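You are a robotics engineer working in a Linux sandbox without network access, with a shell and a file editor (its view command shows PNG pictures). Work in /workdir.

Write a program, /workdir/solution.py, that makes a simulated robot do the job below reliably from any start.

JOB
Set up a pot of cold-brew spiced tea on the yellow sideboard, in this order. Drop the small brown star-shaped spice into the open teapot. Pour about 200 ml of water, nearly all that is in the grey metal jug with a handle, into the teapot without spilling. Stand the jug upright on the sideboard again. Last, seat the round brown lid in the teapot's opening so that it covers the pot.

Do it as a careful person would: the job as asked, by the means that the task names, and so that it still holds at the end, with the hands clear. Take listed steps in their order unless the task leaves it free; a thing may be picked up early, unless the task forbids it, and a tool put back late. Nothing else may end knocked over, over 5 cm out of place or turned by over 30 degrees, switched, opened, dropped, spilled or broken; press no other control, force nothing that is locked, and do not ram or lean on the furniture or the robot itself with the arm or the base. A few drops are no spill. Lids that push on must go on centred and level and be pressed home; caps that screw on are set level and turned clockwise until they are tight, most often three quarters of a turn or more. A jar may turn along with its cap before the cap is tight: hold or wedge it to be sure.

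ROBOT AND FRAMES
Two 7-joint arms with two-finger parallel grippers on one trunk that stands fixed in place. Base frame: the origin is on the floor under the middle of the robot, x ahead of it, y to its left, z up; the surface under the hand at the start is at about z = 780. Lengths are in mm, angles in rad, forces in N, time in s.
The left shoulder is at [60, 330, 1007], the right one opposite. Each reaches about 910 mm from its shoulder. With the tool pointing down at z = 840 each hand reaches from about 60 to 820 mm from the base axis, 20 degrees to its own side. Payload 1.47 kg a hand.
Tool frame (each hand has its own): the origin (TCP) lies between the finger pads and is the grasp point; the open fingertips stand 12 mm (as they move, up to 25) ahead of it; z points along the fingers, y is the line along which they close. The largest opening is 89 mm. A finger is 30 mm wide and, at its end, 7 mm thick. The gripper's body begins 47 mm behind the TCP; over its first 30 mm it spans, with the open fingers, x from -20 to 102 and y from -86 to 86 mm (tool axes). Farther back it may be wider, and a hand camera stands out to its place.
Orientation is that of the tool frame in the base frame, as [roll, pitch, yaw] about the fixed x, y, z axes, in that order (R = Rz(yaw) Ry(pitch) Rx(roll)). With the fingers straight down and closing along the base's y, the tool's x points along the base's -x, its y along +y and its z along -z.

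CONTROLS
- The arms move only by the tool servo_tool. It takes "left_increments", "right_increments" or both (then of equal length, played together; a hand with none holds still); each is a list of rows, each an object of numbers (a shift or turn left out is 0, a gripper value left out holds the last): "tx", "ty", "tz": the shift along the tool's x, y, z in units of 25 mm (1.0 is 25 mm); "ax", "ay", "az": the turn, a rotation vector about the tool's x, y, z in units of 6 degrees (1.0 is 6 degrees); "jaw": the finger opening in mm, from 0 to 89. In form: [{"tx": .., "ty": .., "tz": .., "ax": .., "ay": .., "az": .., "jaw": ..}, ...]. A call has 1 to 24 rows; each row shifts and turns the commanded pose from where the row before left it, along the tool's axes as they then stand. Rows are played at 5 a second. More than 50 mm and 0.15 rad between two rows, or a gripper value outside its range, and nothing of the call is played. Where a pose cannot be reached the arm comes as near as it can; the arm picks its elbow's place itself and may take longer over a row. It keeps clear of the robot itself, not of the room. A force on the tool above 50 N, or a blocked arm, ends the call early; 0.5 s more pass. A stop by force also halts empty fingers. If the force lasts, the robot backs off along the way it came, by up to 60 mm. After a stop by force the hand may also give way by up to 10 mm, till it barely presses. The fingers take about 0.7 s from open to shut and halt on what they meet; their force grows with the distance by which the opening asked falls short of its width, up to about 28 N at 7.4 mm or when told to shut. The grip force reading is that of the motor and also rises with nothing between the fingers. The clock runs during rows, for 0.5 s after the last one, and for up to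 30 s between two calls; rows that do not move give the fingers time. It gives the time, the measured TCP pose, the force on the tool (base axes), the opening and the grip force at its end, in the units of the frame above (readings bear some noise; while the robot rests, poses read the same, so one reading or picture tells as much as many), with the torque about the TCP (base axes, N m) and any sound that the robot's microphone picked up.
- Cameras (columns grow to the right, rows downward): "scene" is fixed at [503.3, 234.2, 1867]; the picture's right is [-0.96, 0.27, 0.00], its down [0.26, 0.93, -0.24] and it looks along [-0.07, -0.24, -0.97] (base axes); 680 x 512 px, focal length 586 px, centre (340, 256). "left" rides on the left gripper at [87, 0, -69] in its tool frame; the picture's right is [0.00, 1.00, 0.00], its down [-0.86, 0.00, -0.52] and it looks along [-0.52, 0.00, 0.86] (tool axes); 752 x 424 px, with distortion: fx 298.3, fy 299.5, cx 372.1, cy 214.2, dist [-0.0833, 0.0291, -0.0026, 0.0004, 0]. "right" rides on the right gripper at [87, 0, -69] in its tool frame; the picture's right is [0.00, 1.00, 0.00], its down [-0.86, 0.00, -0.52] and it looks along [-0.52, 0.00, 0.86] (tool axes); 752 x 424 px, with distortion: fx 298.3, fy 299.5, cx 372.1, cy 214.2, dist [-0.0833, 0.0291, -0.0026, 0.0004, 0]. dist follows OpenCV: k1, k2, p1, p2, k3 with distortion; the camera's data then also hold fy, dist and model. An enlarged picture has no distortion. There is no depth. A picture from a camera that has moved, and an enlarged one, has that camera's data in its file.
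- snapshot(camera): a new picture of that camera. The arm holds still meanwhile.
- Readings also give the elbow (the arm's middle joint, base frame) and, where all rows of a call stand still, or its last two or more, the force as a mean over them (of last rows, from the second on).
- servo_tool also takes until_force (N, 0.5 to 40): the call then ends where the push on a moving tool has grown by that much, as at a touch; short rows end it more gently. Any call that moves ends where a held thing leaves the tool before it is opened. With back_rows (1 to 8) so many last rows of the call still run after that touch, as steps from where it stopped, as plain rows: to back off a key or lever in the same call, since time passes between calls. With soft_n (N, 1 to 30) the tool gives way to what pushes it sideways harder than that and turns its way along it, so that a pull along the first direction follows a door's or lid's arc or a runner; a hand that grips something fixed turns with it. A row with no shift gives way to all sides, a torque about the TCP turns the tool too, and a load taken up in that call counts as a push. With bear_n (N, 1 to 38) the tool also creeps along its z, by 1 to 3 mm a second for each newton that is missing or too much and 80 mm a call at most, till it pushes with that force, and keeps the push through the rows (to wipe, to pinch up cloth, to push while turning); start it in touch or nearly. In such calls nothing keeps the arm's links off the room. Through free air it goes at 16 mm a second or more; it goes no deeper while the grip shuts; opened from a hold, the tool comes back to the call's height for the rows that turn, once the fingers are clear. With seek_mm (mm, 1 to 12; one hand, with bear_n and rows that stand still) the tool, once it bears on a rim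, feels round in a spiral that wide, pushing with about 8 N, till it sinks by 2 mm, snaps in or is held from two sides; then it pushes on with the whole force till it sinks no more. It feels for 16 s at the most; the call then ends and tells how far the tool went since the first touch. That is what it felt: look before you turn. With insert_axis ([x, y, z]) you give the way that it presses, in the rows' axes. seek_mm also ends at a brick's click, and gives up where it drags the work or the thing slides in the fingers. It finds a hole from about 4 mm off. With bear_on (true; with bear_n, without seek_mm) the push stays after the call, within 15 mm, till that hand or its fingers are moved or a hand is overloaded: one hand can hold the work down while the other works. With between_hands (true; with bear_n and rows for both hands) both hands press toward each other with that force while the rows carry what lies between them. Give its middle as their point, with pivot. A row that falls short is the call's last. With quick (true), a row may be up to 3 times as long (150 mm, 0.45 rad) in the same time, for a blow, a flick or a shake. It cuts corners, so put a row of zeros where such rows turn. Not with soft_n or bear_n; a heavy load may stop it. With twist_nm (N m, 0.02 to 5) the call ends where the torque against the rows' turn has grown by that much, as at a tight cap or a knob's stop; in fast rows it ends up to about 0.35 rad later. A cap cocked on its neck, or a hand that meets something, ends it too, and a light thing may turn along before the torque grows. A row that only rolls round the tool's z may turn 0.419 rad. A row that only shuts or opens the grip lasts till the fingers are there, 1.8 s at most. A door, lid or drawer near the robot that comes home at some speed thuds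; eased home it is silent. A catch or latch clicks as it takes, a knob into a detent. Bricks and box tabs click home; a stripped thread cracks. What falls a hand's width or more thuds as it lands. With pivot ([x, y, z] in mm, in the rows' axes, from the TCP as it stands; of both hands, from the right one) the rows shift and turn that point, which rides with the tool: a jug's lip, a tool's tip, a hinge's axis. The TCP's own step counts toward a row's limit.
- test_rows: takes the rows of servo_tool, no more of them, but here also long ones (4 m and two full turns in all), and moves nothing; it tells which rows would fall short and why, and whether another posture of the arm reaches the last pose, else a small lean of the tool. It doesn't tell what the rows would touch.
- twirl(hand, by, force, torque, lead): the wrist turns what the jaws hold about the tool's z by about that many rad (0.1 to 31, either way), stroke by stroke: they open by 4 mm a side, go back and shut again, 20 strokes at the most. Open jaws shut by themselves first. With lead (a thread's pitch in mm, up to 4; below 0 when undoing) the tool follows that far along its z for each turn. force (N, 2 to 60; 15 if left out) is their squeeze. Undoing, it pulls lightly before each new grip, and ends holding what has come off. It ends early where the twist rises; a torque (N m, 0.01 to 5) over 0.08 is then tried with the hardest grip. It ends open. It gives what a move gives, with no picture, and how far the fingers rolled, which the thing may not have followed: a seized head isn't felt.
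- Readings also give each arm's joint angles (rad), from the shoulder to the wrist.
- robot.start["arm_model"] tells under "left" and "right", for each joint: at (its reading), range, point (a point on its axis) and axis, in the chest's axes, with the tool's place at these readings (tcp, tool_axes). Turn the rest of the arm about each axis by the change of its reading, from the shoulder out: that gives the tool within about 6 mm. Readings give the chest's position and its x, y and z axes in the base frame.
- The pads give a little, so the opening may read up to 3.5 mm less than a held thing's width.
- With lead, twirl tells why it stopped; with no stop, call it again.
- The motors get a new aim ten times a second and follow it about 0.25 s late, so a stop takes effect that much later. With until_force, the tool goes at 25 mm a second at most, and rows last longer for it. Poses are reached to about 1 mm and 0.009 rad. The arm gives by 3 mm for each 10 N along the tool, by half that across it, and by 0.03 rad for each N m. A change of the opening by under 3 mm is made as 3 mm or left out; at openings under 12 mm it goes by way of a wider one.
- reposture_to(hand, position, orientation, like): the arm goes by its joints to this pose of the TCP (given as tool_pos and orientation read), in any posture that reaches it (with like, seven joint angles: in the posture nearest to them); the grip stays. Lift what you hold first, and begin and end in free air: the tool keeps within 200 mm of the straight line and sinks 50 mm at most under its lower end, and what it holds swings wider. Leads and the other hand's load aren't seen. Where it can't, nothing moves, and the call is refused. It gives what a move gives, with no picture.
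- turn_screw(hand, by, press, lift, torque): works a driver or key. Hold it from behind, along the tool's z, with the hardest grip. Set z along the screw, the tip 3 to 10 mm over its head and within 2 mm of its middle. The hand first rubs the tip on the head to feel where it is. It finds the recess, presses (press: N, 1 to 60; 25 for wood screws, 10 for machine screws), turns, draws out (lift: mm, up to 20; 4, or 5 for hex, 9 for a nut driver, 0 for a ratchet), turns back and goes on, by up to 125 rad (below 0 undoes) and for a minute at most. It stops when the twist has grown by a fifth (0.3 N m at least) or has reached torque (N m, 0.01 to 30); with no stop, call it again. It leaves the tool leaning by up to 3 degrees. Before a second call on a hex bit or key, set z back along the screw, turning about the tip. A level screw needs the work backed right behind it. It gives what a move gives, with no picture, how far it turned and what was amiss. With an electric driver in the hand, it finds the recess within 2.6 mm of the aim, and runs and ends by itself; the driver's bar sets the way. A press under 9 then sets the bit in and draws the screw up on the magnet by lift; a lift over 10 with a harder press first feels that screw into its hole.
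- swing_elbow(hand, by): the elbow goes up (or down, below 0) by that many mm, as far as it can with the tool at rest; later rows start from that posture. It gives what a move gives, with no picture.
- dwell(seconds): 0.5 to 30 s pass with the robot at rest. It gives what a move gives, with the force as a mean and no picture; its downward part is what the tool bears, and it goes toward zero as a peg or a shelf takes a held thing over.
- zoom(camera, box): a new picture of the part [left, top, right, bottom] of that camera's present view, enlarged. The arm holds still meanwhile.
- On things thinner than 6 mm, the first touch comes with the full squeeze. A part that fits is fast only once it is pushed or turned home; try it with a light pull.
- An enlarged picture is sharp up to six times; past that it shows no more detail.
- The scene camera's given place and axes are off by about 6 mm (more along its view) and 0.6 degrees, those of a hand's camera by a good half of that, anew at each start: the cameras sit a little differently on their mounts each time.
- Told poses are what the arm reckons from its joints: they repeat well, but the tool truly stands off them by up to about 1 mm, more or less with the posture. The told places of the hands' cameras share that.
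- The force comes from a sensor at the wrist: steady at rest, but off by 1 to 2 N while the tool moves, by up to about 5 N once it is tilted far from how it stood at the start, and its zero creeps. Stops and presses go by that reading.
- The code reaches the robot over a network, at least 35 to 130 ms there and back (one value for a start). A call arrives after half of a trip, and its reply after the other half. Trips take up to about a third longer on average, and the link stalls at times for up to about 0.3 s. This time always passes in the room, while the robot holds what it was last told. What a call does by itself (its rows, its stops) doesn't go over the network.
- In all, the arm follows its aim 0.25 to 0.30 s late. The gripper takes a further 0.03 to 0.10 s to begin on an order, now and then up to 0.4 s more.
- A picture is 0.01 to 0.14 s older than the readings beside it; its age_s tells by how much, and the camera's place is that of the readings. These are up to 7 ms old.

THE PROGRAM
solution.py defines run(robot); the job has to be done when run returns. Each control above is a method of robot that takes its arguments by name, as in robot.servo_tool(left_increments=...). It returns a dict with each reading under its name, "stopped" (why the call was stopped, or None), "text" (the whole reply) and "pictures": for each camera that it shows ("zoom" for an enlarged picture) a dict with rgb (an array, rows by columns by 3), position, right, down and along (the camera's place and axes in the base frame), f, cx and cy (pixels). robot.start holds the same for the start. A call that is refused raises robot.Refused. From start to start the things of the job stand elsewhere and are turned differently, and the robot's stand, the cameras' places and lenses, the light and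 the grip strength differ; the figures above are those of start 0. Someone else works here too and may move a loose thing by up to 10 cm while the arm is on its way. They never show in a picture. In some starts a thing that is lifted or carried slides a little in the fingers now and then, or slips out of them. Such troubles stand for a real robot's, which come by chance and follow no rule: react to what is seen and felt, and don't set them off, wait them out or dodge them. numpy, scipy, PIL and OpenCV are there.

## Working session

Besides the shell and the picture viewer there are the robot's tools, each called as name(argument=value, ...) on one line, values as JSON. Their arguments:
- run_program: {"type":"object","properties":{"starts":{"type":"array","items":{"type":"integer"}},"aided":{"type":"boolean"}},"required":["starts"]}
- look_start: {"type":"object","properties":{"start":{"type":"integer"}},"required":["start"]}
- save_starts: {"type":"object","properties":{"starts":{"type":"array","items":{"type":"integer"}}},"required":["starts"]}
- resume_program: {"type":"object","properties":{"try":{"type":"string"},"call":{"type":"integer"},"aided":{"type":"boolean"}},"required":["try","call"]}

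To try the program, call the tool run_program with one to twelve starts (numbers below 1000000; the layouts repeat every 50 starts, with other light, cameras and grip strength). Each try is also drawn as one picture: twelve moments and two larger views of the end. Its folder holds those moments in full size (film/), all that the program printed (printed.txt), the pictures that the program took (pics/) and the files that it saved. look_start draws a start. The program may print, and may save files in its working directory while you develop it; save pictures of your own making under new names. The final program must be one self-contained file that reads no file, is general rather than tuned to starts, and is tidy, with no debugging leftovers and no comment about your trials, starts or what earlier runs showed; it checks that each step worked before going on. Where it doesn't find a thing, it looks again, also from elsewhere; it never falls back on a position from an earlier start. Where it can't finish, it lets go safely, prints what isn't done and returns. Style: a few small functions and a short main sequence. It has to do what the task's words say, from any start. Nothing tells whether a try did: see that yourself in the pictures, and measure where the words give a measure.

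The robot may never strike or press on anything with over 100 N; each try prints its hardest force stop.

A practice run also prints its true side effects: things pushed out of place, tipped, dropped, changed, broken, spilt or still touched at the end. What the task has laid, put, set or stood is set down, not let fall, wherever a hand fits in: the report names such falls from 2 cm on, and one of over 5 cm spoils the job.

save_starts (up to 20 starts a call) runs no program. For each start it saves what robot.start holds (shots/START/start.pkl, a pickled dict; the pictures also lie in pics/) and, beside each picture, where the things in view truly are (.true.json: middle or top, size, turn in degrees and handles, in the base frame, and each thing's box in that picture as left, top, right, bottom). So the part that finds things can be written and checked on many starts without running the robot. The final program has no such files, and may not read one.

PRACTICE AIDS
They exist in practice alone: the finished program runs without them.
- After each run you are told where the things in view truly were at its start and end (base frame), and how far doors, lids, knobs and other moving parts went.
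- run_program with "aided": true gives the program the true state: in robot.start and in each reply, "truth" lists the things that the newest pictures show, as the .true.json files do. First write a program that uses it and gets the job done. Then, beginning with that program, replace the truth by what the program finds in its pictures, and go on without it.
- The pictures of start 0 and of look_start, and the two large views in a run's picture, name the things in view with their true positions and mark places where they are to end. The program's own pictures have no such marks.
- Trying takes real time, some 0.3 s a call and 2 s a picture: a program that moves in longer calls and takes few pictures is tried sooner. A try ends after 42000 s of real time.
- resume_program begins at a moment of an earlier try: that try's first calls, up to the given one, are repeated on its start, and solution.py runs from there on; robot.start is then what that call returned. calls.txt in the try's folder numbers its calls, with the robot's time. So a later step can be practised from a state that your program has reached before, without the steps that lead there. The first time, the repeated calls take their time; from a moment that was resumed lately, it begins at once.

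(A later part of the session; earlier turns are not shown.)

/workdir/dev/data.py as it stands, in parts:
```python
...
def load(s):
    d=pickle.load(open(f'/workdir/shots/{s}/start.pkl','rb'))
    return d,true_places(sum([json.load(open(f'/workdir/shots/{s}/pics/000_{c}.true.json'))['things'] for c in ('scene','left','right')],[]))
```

View /tmp/a.png

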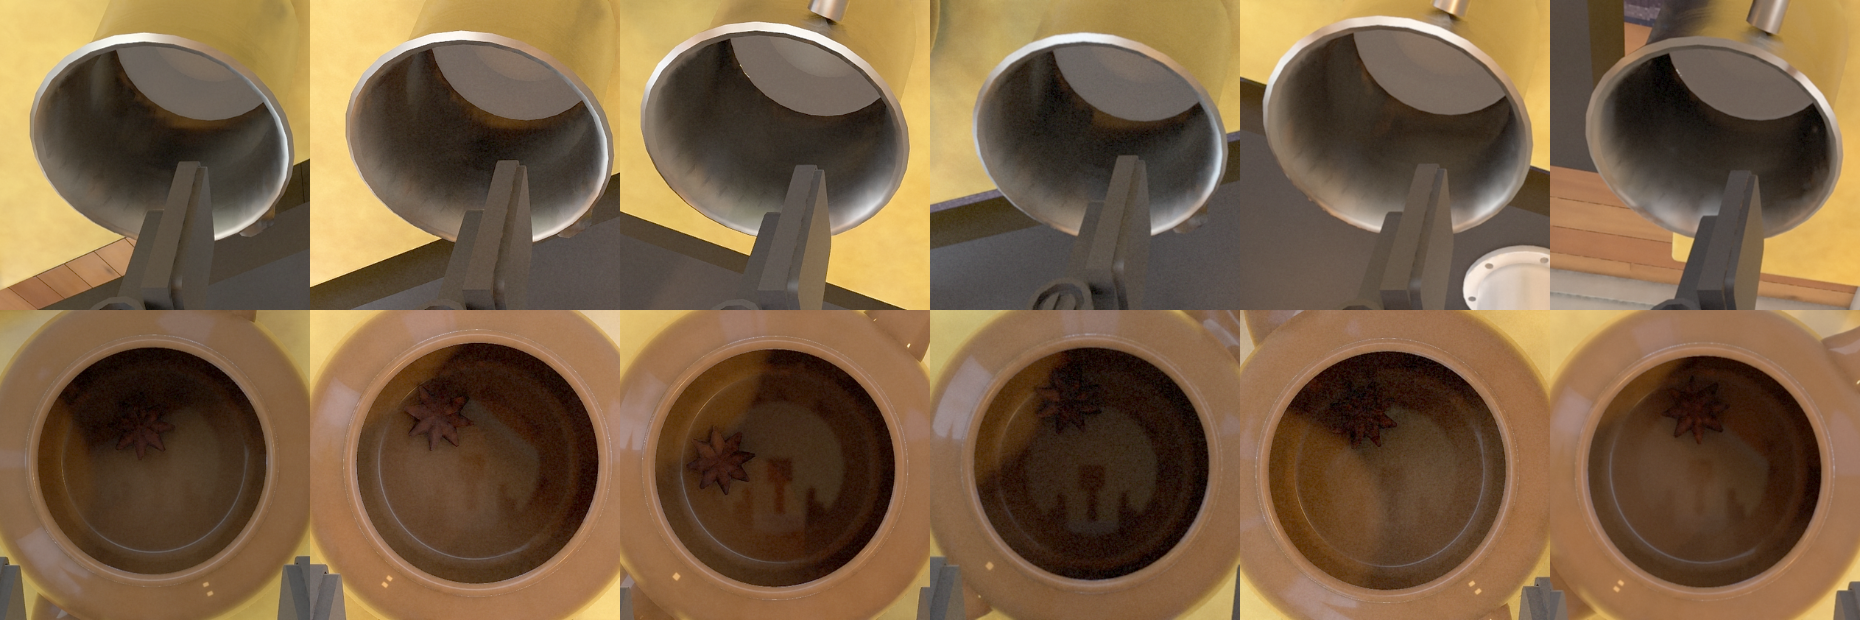

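```bash
cd /workdir && cat dev/motion.py
```

```text
import cv2
import numpy as np
from scipy.optimize import least_squares
from scipy.spatial.transform import Rotation

TABLE = 780.0
TRAVEL = 1060.0
UP = np.array([0.0, 0.0, 1.0])
LEVEL = dict(star=786, lid=790, teapot=899, jug=921, plant=950, lamp=790)
HAND = np.array([[0, 22, 12, 14], [0, -22, 12, 14], [0, 38, -25, 16], [0, -38, -25, 16], [0, 52, -68, 20],
                 [0, -52, -68, 20], [0, 15, -90, 38], [0, -15, -90, 38], [-40, 0, -110, 20], [50, 0, -95, 22],
                 [85, 0, -85, 24], [0, 0, -150, 40], [0, 0, -200, 40], [0, 0, -260, 55]], float)


class Trouble(Exception):
    """A step did not go as it should."""


def toward(degrees):
    return np.array([np.cos(np.radians(degrees)), np.sin(np.radians(degrees)), 0.0])


def wrap(degrees):
    return (degrees + 180) % 360 - 180


def at_height(place, z):
    return np.array([place[0], place[1], z])


def axes(turn):
    return Rotation.from_euler("xyz", np.add(turn, [180, 0, 0]), degrees=True).as_matrix()


class Hand:
    def __init__(self, robot, name):
        self.robot, self.name, self.state = robot, name, robot.start
        self.side = 1 if name == "left" else -1
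        self.shoulder = np.add(robot.start["chest position"], robot.start["arm_model"][name]["point"][0])

    def read(self, what):
        return np.array(self.state[f"{self.name}_{what}"])

    def bearing(self, place):
        return np.degrees(np.arctan2(place[1] - self.shoulder[1], place[0] - self.shoulder[0]))

    def slack(self, place, turn):
        ahead = axes(turn)[:, 2]
        wrist = place - 247 * ahead - self.shoulder
        return 649 - np.hypot(wrist @ ahead, np.linalg.norm(np.cross(wrist, ahead)) - 76)

    def pose(self):
        place = self.read("tool_pos")
        roll, pitch, yaw = np.degrees(self.read("orientation"))
        wound = self.bearing(place) + self.side * np.degrees(self.read("joint angles")[6])
        return place, np.array([wrap(roll - 180), pitch, wound + wrap(yaw - wound)])

    def play(self, rows, **guard):
        for first in range(0, len(rows), 24):
            self.state = self.robot.servo_tool(**{f"{self.name}_increments": rows[first:first + 24]}, **guard)
            if self.state["stopped"]:
                break
        return self.state["stopped"]

    def rows(self, poses, step, swing):
        place, turn = self.pose()
        rows = []
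        for goal, goal_turn in poses:
            count = int(max(np.linalg.norm(goal - place) / step, np.linalg.norm(goal_turn - turn) / swing)) + 1
            shift, twist = (goal - place) / count, (goal_turn - turn) / count
            for _ in range(count):
                now = axes(turn)
                spin = Rotation.from_matrix(now.T @ axes(turn + twist)).as_rotvec(degrees=True)
                rows.append(dict(zip(("tx", "ty", "tz", "ax", "ay", "az"), np.r_[shift @ now / 25, spin / 6].tolist())))
                place, turn = place + shift, turn + twist
        return rows

    def follow(self, poses, step=40, swing=7):
        stopped = self.play(self.rows(poses, step, swing))
        if stopped or np.linalg.norm(self.pose()[0] - poses[-1][0]) > 8:
            raise Trouble(stopped or f"the {self.name} hand fell short")

    def go(self, place, turn=None, **pace):
        self.follow([(place, self.pose()[1] if turn is None else turn)], **pace)

    def lower(self, z, force=5, step=5):
        place, turn = self.pose()
        return self.play(self.rows([(at_height(place, z), turn)], step, 7), until_force=force)

    def rise(self, z=TRAVEL, **pace):
        self.go(at_height(self.pose()[0], z), **pace)

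    def jaw(self, opening):
        self.play([{"jaw": float(opening)}])
        return self.width()

    def width(self):
        return float(self.read("grip_width"))

    def weigh(self, seconds=2):
        self.state = self.robot.dwell(seconds=seconds)
        return -self.read("mean force")[2]

    def look(self):
        return self.robot.snapshot(camera=self.name)["pictures"][self.name]

    def park(self):
        self.go(self.shoulder + [190, 0, 130], (0, -35, 0))


def posts(scene, skip):
    shapes = dict(lid=[(0, 43, 820)], plant=[(0, 72, 1000)], lamp=[(0, 68, 830), (0, 50, 1600)], star=[(0, 16, 788)],
                  jug=[(0, 50, 921), (62, 12, 902), (85, 12, 895)],
                  teapot=[(0, 70, 885), (0, 45, 899)] + [(out, 18, 899) for out in (-115, -88, 88, 115)])
    return np.array([[*(place + out * toward(angle))[:2], radius, top] for name, (place, angle) in scene.items()
                     if name not in skip for out, radius, top in shapes[name]])


def merit(hand, poses, obstacles):
    room = 35
    for place, turn in poses:
        balls = place + HAND[:, :3] @ axes(turn).T
        aside = np.linalg.norm(balls[:, None, :2] - obstacles[:, :2], axis=2) - obstacles[:, 2]
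        above = balls[:, None, 2] - obstacles[:, 3]
        room = min(room, (np.maximum(aside, above) - HAND[:, 3:]).min(), hand.slack(place, turn) + 10)
    return room
```

```bash
cd /workdir && cat dev/steps.py
```

```text
def require(condition, complaint):
    if not condition:
        raise Trouble(complaint)


def survey(hands):
    views = []
    for hand in hands:
        hand.jaw(0)
        hand.go(np.array([370, 150 * hand.side, 1170]), (0, -35, 0))
        views.append(hand.look())
        hand.park()
    return read_scene(views)


def best_grip(hands, scene, name, grip, pitches, delivery):
    """The hand, place and turn that take a thing from above with the most room to spare."""
    obstacles, options = posts(scene, (name, "star")), []
    for hand in hands:
        for pitch in pitches:
            for swing in range(-150, 151, 15):
                turn = (0, pitch, hand.bearing(scene[name][0]) + swing)
                place = grip(scene[name][0], turn)
                poses = [(place, turn), (at_height(place, TRAVEL), turn), delivery(hand, scene["teapot"][0], pitch)]
                score = merit(hand, poses, obstacles) - 0.8 * pitch - 0.01 * abs(swing)
                options.append((score - 0.01 * np.linalg.norm(place - hand.shoulder), hand, place, turn))
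    return max(options, key=lambda option: option[0])[1:]


def close_in(hand, scene, name, place, turn, opening):
    """Comes down to just over a thing, correcting the aim from the hand's camera."""
    hand.jaw(opening)
    hand.go(at_height(place, TRAVEL), turn)
    for height in (150, 70):
        hand.go(place + height * UP, turn)
        spot = locate(hand.look(), name, scene[name][0], 20)
        require(spot is not None, f"the {name} is no longer where it was")
        place, scene[name] = place + spot - scene[name][0], (spot, scene[name][1])
    hand.go(place + height * UP, turn)
    return place


def put_back(hand, place, turn, opening):
    """Sets whatever the hand may hold down where it was taken, and lets go."""
    if hand.pose()[0][2] > place[2] + 60 or np.linalg.norm((hand.pose()[0] - place)[:2]) > 10:
        hand.rise(max(TRAVEL, hand.pose()[0][2]), step=20)
        hand.go(at_height(place, TRAVEL), turn, step=25, swing=6)
        hand.rise(place[2] + 55, step=25)
    print('put back', hand.lower(place[2] - 4, step=4) is not None, hand.pose()[0] - place, hand.read('contact_force'))
    hand.jaw(opening)


def sight_teapot(hand, scene, offset, turn, **pace):
    """Finds the teapot's opening anew, with the hand standing so that its load is not in the way."""
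    for shift in ([0, 0, 0], [-70, 0, 0], [0, 80, 0], [0, -80, 0], [50, 0, 0]):
        spot = scene["teapot"][0] + shift
        for _ in range(3):
            hand.go(spot - axes(turn) @ offset, turn, **pace)
            view = hand.look()
            aim, spot = spot, locate(view, "teapot", spot, 130)
            if spot is None:
                break
            if np.linalg.norm(spot - aim) < 15:
                scene["teapot"] = (spot, scene["teapot"][1])
                return spot, view
    raise Trouble("the teapot's opening was not found")


def spice_grip(star, turn):
    return star - axes(turn) @ [0.35 * turn[1], 0, 20]


def over_teapot(hand, opening, pitch=0):
    turn = (0, -20, hand.bearing(opening))
    return opening + 50 * UP - 22 * axes(turn)[:, 2], turn


def drop_spice(hands, scene):
    hand, place, turn = best_grip(hands, scene, "star", spice_grip, (0, 8, 16, 24), over_teapot)
    place = close_in(hand, scene, "star", place, turn, 50)
    require(not hand.lower(place[2] + 12, step=20), "the hand met something over the spice")
    hand.lower(place[2] - 12, step=3)
    print('touch', hand.pose()[0][2] - place[2], turn, hand.read('contact_force'))
    hand.rise(hand.pose()[0][2] + 2)
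    asked = next((opening for opening in range(38, 22, -3) if hand.jaw(opening) > opening + 1.2), None)
    print('asked', asked, hand.width(), hand.read('gripper_force'))
    require(asked, "the fingers missed the spice")
    try:
        hand.rise(step=25)
        require(hand.width() > asked + 0.5, "the spice slipped out")
        opening, _ = sight_teapot(hand, scene, [0, 0, 190], over_teapot(hand, scene["teapot"][0])[1], step=30)
        above, lean = over_teapot(hand, opening)
        hand.go(above, lean, step=25)
        require(not hand.lower(above[2] - 52, step=15), "the fingers met the teapot")
        require(hand.width() > asked + 0.5, "the spice slipped out")
    except Trouble:
        if hand.width() > asked + 0.5:
            put_back(hand, place, turn, 45)
        raise
    hand.jaw(42)
    hand.rise(above[2])
    hand.go(opening + 150 * UP - 40 * toward(lean[2]), (0, -31, lean[2])); peek(hand, 'teapot')


def pouring(opening, heading, side, tilt):
    """The pose that holds the jug at this tilt with its lip over the opening and its foot above the teapot."""
    turn = np.array([-side * tilt, 0, heading + 90 * side])
    out = np.interp(tilt, [0, 40, 60], [-210, -45, 3])
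    up = np.interp(tilt, [0, 40, 60, 68, 88, 92, 104], [181, 150, 92, 61, 15, 15, 25])
    return opening + out * toward(heading) + up * UP - axes(turn) @ [0, -79 * side, -23], turn


def best_heading(hand, scene, sides):
    opening, obstacles = scene["teapot"][0], posts(scene, ("jug", "teapot"))
    options = [(hand.bearing(opening) - side * off, side) for side in sides for off in range(25, 61, 5)]
    return max(options, key=lambda option: merit(hand, [pouring(opening, *option, tilt) for tilt in range(40, 105, 8)],
                                                 obstacles) - 0.2 * abs(option[0] + 8))


def best_pinch(hand, scene, side):
    rim, handle = scene["jug"]
    options = []
    for off in (-112.5, -90, -67.5, 67.5, 90, 112.5):
        place = rim + 37.5 * toward(handle + off) - 23 * UP
        swing = wrap(handle + off + 90 * side - hand.bearing(place))
        turn = (0, 0, hand.bearing(place) + swing)
        score = merit(hand, [(place, turn), (at_height(place, TRAVEL), turn)], posts(scene, ("jug",)))
        options.append((score - 0.05 * abs(swing - 50 * side) - 0.2 * abs(off) - 100 * (abs(swing) > 155), place, turn))
    return max(options, key=lambda option: option[0])[1:]


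def pour_water(hands, scene):
    hand = hands[1]
    heading, side = best_heading(hand, scene, (1, -1))
    place, turn = best_pinch(hand, scene, side)
    print('heading', round(heading), side, 'pinch', turn, 'handle', scene['jug'][1])
    place = close_in(hand, scene, "jug", place, turn, 36); peek(hand, 'jug')
    require(not hand.lower(place[2], force=6, step=20), "the fingers met the jug")
    tare = hand.weigh(3)
    grip = hand.jaw(0)

    def check():
        require(7 < grip < 14 and abs(hand.width() - grip) < 0.9, f"the jug is not firmly in the fingers {grip} {hand.width()}")

    def tip(start, end, count, **pace):
        hand.follow([pouring(opening, heading, side, tilt) for tilt in np.linspace(start, end, count + 1)[1:]], **pace)

    try:
        hand.rise(place[2] + 20, step=7)
        full = hand.weigh(3)
        check()
        hand.rise(step=15)
        opening, _ = sight_teapot(hand, scene, [-30, 130 * side, 155], (0, 0, heading + 90 * side), step=20, swing=5)
        check()
        try:
            tip(0, 60, 24, step=20)
            before = hand.weigh(2); hand.look()
            check()
            tip(60, 88, 24)
            hand.weigh(1)
            tip(88, 60, 8)
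            mid = hand.weigh(2)
            print('q', np.degrees(hand.read('joint angles')), hand.width())
            tip(60, 84, 8); tip(84, 102, 18); hand.weigh(1.5); print('elbow', hand.read('elbow'), np.degrees(hand.read('joint angles'))); tip(102, 60, 10)
            after = hand.weigh(2); hand.look()
        finally:
            tip(abs(hand.pose()[1][0]), 0, 20)
        hand.go(at_height(place, TRAVEL), turn, step=25, swing=6); hand.rise(place[2] + 55, step=25); empty = hand.weigh(3)
    finally:
        put_back(hand, place, turn, 36)
    tare2 = hand.weigh(3)
    print('WEIGHTS tares %.2f %.2f full %.2f empty %.2f diff %.2f | tilted first %.2f total %.2f' % (tare, tare2, full - tare, empty - tare2, full - empty, before - mid, before - after))
    hand.rise()
    hand.look()


def lid_grip(lid, turn):
    return lid + 24 * UP - 16 * axes(turn)[:, 2]


def seating(hand, opening, pitch):
    turn = (0, pitch, hand.bearing(opening) - (150 * hand.side if pitch else 0))
    return lid_grip(opening + 40 * UP, turn), turn


def seat_lid(hands, scene):
    hand, place, turn = best_grip(hands, scene, "lid", lid_grip, (0, 8, 16), seating)
    place = close_in(hand, scene, "lid", place, turn, 45)
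    require(not hand.lower(place[2], step=20), "the fingers met the lid")
    print('width', hand.jaw(0), hand.name, turn)
    try:
        hand.rise(place[2] + 25, step=8)
        require(15 < hand.width() < 24, "the lid is not in the fingers")
        hand.look()
        hand.rise(step=25)
        opening, view = sight_teapot(hand, scene, [48, 0, 200], (0, -20, hand.bearing(scene["teapot"][0])), step=30)
        require(15 < hand.width() < 24, "the lid is not in the fingers")
        above, level = seating(hand, opening, turn[1])
        offset = held_lid(hand, view)
        print('lid in hand', offset, TRUE['lid'][2])
        above = at_height(opening - axes(level) @ offset, above[2])
        hand.go(above + 20 * UP, level, step=25)
        hand.rise(above[2] - 18)
        hand.lower(above[2] - 48, step=3)
        print('seat', hand.pose()[0][2] - above[2] + 40, hand.read('contact_force'))
        require(abs(hand.pose()[0][2] - above[2] + 40) < 3.5, "the lid did not sink into the opening")
    except Trouble:
        if hand.width() > 10:
            put_back(hand, place, turn, 45)
        raise
    hand.jaw(45)
    hand.rise(above[2])
    hand.go(opening - axes((0, -20, hand.bearing(opening))) @ [20, 0, 160], (0, -20, hand.bearing(opening)))
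    hand.look()


def withdraw(hands):
    for hand in hands:
        place, turn = hand.pose()
        if place[2] < 1000:
            hand.rise(min(TRAVEL, place[2] + hand.slack(place, turn) + 60) if hand.slack(at_height(place, TRAVEL), turn) < 5 else TRAVEL)
        if np.linalg.norm(place - hand.shoulder - [190, 0, 130]) > 10:
            hand.park()


def run(robot):
    hands = [Hand(robot, "left"), Hand(robot, "right")]
    withdraw(hands)
    for step in (drop_spice, pour_water, seat_lid):
        for _ in range(3):
            try:
                step(hands, survey(hands))
                break
            except Trouble as trouble:
                print(step.__name__, "TROUBLE", trouble)
            finally:
                withdraw(hands)
```

```bash
cd /workdir && cat dev/hooks.py dev/aided.py; ls dev; ls runs; cat dev/lib0.py dev/data.py dev/mont.py dev/ortho.py
```

```text
# ---- development hooks ----
import pickle, sys
np.set_printoptions(precision=1, suppress=True, linewidth=200)
TRUE, LOG = {}, []
def _places(things):
    T = {t['name']: t for t in things}; o = {}
    if 'pewter jug' in T: j = T['pewter jug']; o['jug'] = (np.array(j['centre']) - 23.5 * toward(j['yaw']) + [0, 0, 71], j['yaw'], j['tilt'], np.array(j['centre']))
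    if 'teapot' in T: j = T['teapot']; o['teapot'] = (np.array(j['centre']) + 3.7 * toward(j['yaw']) + [0, 0, 60], j['yaw'], j['tilt'])
    if 'teapot lid' in T: j = T['teapot lid']; o['lid'] = (np.array(j['centre']) - [0, 0, 10], j['yaw'], j['tilt'])
    if 'star anise' in T: j = T['star anise']; o['star'] = (np.array(j['centre']) + [0, 0, 2], j['yaw'], j['tilt'])
    if 'yellow sideboard top' in T:
        b = np.array(T['yellow sideboard top']['top']); o['lamp'] = (b + [5, -675, 10], 0, 0); o['plant'] = (b + [-55, 25, 170], 0, 0)
    return o
def look(self):
    reply = self.robot.snapshot(camera=self.name); view = reply['pictures'][self.name]
    if not TRUE: TRUE.update(_places(self.robot.start.get('truth', [])))
    now = _places(reply.get('truth', []))
        if k in TRUE and np.linalg.norm(v[0] - TRUE[k][0]) > 4:
            p, t = self.pose(); c = v[0] if k != 'jug' else v[3]
            if np.linalg.norm(c - p) < 110 and v[0][2] > LEVEL[k] + 8 and k != 'teapot': print('   [held]', k, (c - p) @ axes(t), 'tilt', v[2], 'turn', t[:2], 'w', self.width(), 't', self.state['t'])
            else: print('   [truth]', k, TRUE[k][0], '->', v[0], 'yaw', TRUE[k][1], v[1], 'tilt', v[2], 't', self.state['t'])
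    TRUE.update(now)
    f = sys._getframe(1)
    pickle.dump(dict(view=view, true=dict(TRUE), seen=list(now), hand=self.name, pose=self.pose(), width=float(self.read('grip_width')), by=f.f_code.co_name,
                     up=f.f_back.f_code.co_name, name=f.f_locals.get('name')), open(f'look{len(LOG):02d}.pkl', 'wb'))
    LOG.append(1)
    return view
Hand.look = look
_play = Hand.play
def play(self, rows, **guard):
    s = _play(self, rows, **guard)
    if s and 'as much as was asked' not in s: print('   [stop]', self.state['t'], s)
    return s
Hand.play = play

def _project(pic, P):
    P = np.atleast_2d(P) - pic['position']; z = P @ pic['along']
    return np.stack([pic['cx'] + pic['f'] * (P @ pic['right']) / z, pic['cy'] + pic['f'] * (P @ pic['down']) / z], -1)
def peek(hand, name):
    view = hand.look(); c = TRUE[name][0]
    u = _project(view, c)[0]; h = view['f'] * 50 / ((c - view['position']) @ view['along'])
    z = hand.robot.zoom(camera=hand.name, box=[int(max(0, u[0] - h)), int(max(0, u[1] - h)), int(min(752, u[0] + h)), int(min(424, u[1] + h))])['pictures']['zoom']
    pickle.dump(dict(view=z, true=dict(TRUE)), open(f'peek_{name}.pkl', 'wb'))
def read_scene(views):
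    return {k: (at_height(v[0], LEVEL[k]), v[1]) for k, v in TRUE.items()}
def locate(view, name, near, reach):
    p = TRUE[name][0]
    return at_height(p, LEVEL[name]) if np.linalg.norm(p[:2] - near[:2]) < reach else None
def held_lid(hand, view):
    p, t = hand.pose()
    return (TRUE['lid'][0] + [0, 0, 10] - p) @ axes(t) + [0, 0, 10]
aided.py
data.py
hooks.py
kin.py
lib0.py
mont.py
motion.py
ortho.py
pourtest.py
steps.py
003_start12
004_start1
005_start1
006_start1
007_start1
008_start1
009_start12
010_start20
011_start0
011_start17
012_start0
012_start17
013_start0
014_start0
015_start0
016_start0
017_start0
018_start0
018_start12
019_start12
020_start17
021_start12
021_start17
022_start17
023_start17
024_start17
025_start17
026_start1
026_start2
026_start3
026_start5
026_start6
026_start8
import numpy as np, pickle, cv2
from scipy.spatial.transform import Rotation as Rot
from PIL import Image
np.set_printoptions(precision=1,suppress=True,linewidth=160)
def frame(azim,dip,camera_up=True):
    """tool pointing along azimuth azim (deg), dip deg below level; camera on the upper side"""
    a,d=np.radians(azim),np.radians(dip)
    z=np.array([np.cos(a)*np.cos(d),np.sin(a)*np.cos(d),-np.sin(d)])
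    x=np.array([np.cos(a)*np.sin(d),np.sin(a)*np.sin(d),np.cos(d)])
    if not camera_up: x=-x
    return np.column_stack([x,np.cross(z,x),z])
class Arm:
    def __init__(s,robot,hand):
        s.r=robot; s.h=hand; s.last=robot.start
    def pose(s):
        return np.array(s.last[s.h+'_tool_pos']),Rot.from_euler('xyz',s.last[s.h+'_orientation']).as_matrix()
    def q(s): return np.array(s.last[s.h+'_joint angles'])
    def rows(s,poses,mm=40,rad=0.13):
        p,R=s.pose(); out=[]
        for P,Q in poses:
            P=np.array(P,float); rv=Rot.from_matrix(R.T@Q).as_rotvec()
            n=int(max(1,np.ceil(np.linalg.norm(P-p)/mm),np.ceil(np.linalg.norm(rv)/rad)))
            for i in range(n):
                Ri=R@Rot.from_rotvec(rv*i/n).as_matrix()
                t=Ri.T@(P-p)/n/25; a=np.degrees(rv/n)/6
                out.append(dict(zip(('tx','ty','tz','ax','ay','az'),map(float,[*t,*a]))))
            p,R=P,Q
        return out
    def play(s,rows,**k):
        for i in range(0,len(rows),24):
            s.last=s.r.servo_tool(**{s.h+'_increments':rows[i:i+24]},**k)
            if s.last['stopped']: print('STOPPED',s.last['stopped']); break
        return s.last
    def go(s,p,R=None,mm=40,rad=0.13,**k):
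        if R is None: R=s.pose()[1]
        s.play(s.rows([(p,R)],mm,rad),**k)
        P,Q=s.pose(); print(s.h,'go',np.array(p),'err',P-p,np.degrees(Rot.from_matrix(Q@R.T).as_rotvec()),'q',np.degrees(s.q()),'F',s.last[s.h+'_contact_force'],'t',s.last['t'])
        return s.last
    def jaw(s,w): return s.play([{'jaw':w}])
    def rep(s,p,R,like=None):
        k={} if like is None else {'like':[float(v) for v in like]}
        s.last=s.r.reposture_to(hand=s.h,position=[float(v) for v in p],orientation=[float(v) for v in Rot.from_matrix(R).as_euler('xyz')],**k)
        P,Q=s.pose(); print(s.h,'rep',np.array(p),'err',P-p,'q',np.degrees(s.q()),'t',s.last['t'],s.last['stopped'])
def project(pic,P):
    P=np.atleast_2d(P)-pic['position']; z=P@pic['along']; x=P@pic['right']/z; y=P@pic['down']/z
    if pic.get('dist') is not None:
        k1,k2,p1,p2,k3=pic['dist']; r=x*x+y*y; g=1+k1*r+k2*r*r+k3*r**3
        x,y=x*g+2*p1*x*y+p2*(r+2*x*x),y*g+p1*(r+2*y*y)+2*p2*x*y
    return np.stack([pic['cx']+pic['f']*x,pic['cy']+pic.get('fy',pic['f'])*y],-1)
def zoom_on(robot,cam,P,size,name):
    pic=robot.snapshot(camera=cam)['pictures'][cam]
    u=project(pic,P)[0]; h=pic['f']*size/2/((np.array(P)-pic['position'])@pic['along'])
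    H,W=pic['rgb'].shape[:2]
    box=[int(max(0,u[0]-h)),int(max(0,u[1]-h)),int(min(W,u[0]+h)),int(min(H,u[1]+h))]
    z=robot.zoom(camera=cam,box=box)['pictures']['zoom']
    pickle.dump(z,open(name+'.pkl','wb')); Image.fromarray(z['rgb']).save(name+'.png'); Image.fromarray(pic['rgb']).save(name+'_full.png')
    print(name,box,z['rgb'].shape,{k:v for k,v in z.items() if k!='rgb'})
    return z
import json,pickle,numpy as np
def U(a): return np.array([np.cos(np.radians(a)),np.sin(np.radians(a)),0])
def true_places(things):
    T={t['name']:t for t in things}; o={}
    if 'pewter jug' in T: j=T['pewter jug']; o['jug']=np.array(j['centre'])-23.5*U(j['yaw'])+[0,0,71]; o['handle']=j['yaw']
    if 'teapot' in T: j=T['teapot']; o['teapot']=np.array(j['centre'])+3.7*U(j['yaw'])+[0,0,60]; o['potyaw']=j['yaw']
    if 'teapot lid' in T: o['lid']=np.array(T['teapot lid']['centre'])-[0,0,8]
    if 'star anise' in T: o['star']=np.array(T['star anise']['centre'])
    if 'right buffet lamp' in T: o['lamp']=np.array(T['right buffet lamp']['centre'])
    if 'parsley plant' in T: o['plant']=np.array(T['parsley plant']['centre'])
    if 'yellow sideboard top' in T: o['board']=np.array(T['yellow sideboard top']['top'])
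    if 'board' in o: o.setdefault('lamp',o['board']+[5,-675,400]); o.setdefault('plant',o['board']+[-55,25,109])
    return o
def load(s):
    d=pickle.load(open(f'/workdir/shots/{s}/start.pkl','rb'))
    return d,true_places(sum([json.load(open(f'/workdir/shots/{s}/pics/000_{c}.true.json'))['things'] for c in ('scene','left','right')],[]))
import sys,pickle,numpy as np,cv2
from PIL import Image
cam=sys.argv[1]; ss=[int(a) for a in sys.argv[3:]]
ims=[]
for s in ss:
    d=pickle.load(open(f'shots/{s}/start.pkl','rb'))
    im=d['pictures'][cam]['rgb'].copy()
    cv2.putText(im,str(s),(5,25),0,0.9,(0,255,0),2)
    ims.append(im)
n=3
while len(ims)%n: ims.append(np.zeros_like(ims[0]))
Image.fromarray(np.vstack([np.hstack(ims[i:i+n]) for i in range(0,len(ims),n)])).save(sys.argv[2])
import sys; sys.path.insert(0,'/workdir/dev')
from lib0 import *
def side(pic,c,half=80,z0=770,z1=935,k=4):
    v=np.array([c[0],c[1],0])-pic['position']; v[2]=0; v/=np.linalg.norm(v); r=np.array([v[1],-v[0],0])
    U,Z=np.meshgrid(np.arange(-half,half,1/k),np.arange(z1,z0,-1/k))
    P=np.array([c[0],c[1],0])+U[...,None]*r+Z[...,None]*np.array([0,0,1])
    uv=project(pic,P.reshape(-1,3)).reshape(*U.shape,2).astype(np.float32)-0.5
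    im=cv2.remap(pic['rgb'],uv[...,0],uv[...,1],cv2.INTER_LINEAR)
    for u in range(-half,half,10): cv2.line(im,((u+half)*k,0),((u+half)*k,im.shape[0]),(0,255,255) if u else (255,0,0),1); cv2.putText(im,str(u),((u+half)*k,12),0,0.4,(255,255,255))
    for z in range(780,z1,10): cv2.line(im,(0,(z1-z)*k),(im.shape[1],(z1-z)*k),(0,255,255),1); cv2.putText(im,str(z),(0,(z1-z)*k),0,0.4,(255,255,255))
    return im
```

```bash
cd /workdir && cat > dev/lk.py <<'E'
import sys,pickle,glob,numpy as np,cv2
from PIL import Image
def sheet(files,out,n=3,k=0.75):
    ims=[]
    for f in files:
        d=pickle.load(open(f,'rb')); im=d['view']['rgb'].copy()
        im=cv2.resize(im,None,fx=k,fy=k,interpolation=cv2.INTER_AREA)
        cv2.putText(im,f"{f.split('/')[-2][4:]} {f[-6:-4]} {d['by']} {d['name']} {d['hand'][0]}",(5,15),0,0.5,(0,255,0),1)
        ims.append(im)
    while len(ims)%n: ims.append(np.zeros_like(ims[0]))
    Image.fromarray(np.vstack([np.hstack(ims[i:i+n]) for i in range(0,len(ims),n)])).save(out)
if __name__=='__main__':
    sheet(sys.argv[2:],sys.argv[1])
E
ls runs/026_start1; python dev/lk.py /tmp/a.png runs/026_start1/look{00,01,02,03,04,05,06,07,08,09,10,11}.pkl; python dev/lk.py /tmp/b.png runs/026_start1/look{12,13,14,15,16,17,18,19,20,21}.pkl; nproc; free -g
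```

```text
calls.txt
film
film.png
look00.pkl
look01.pkl
look02.pkl
look03.pkl
look04.pkl
look05.pkl
look06.pkl
look07.pkl
look08.pkl
look09.pkl
look10.pkl
look11.pkl
look12.pkl
look13.pkl
look14.pkl
look15.pkl
look16.pkl
look17.pkl
look18.pkl
look19.pkl
look20.pkl
look21.pkl
peek_jug.pkl
peek_teapot.pkl
pics
printed.txt
solution.py
2
               total        used        free      shared  buff/cache   available
Mem:               3           0           3           0           0           3
Swap:              0           0           0
```

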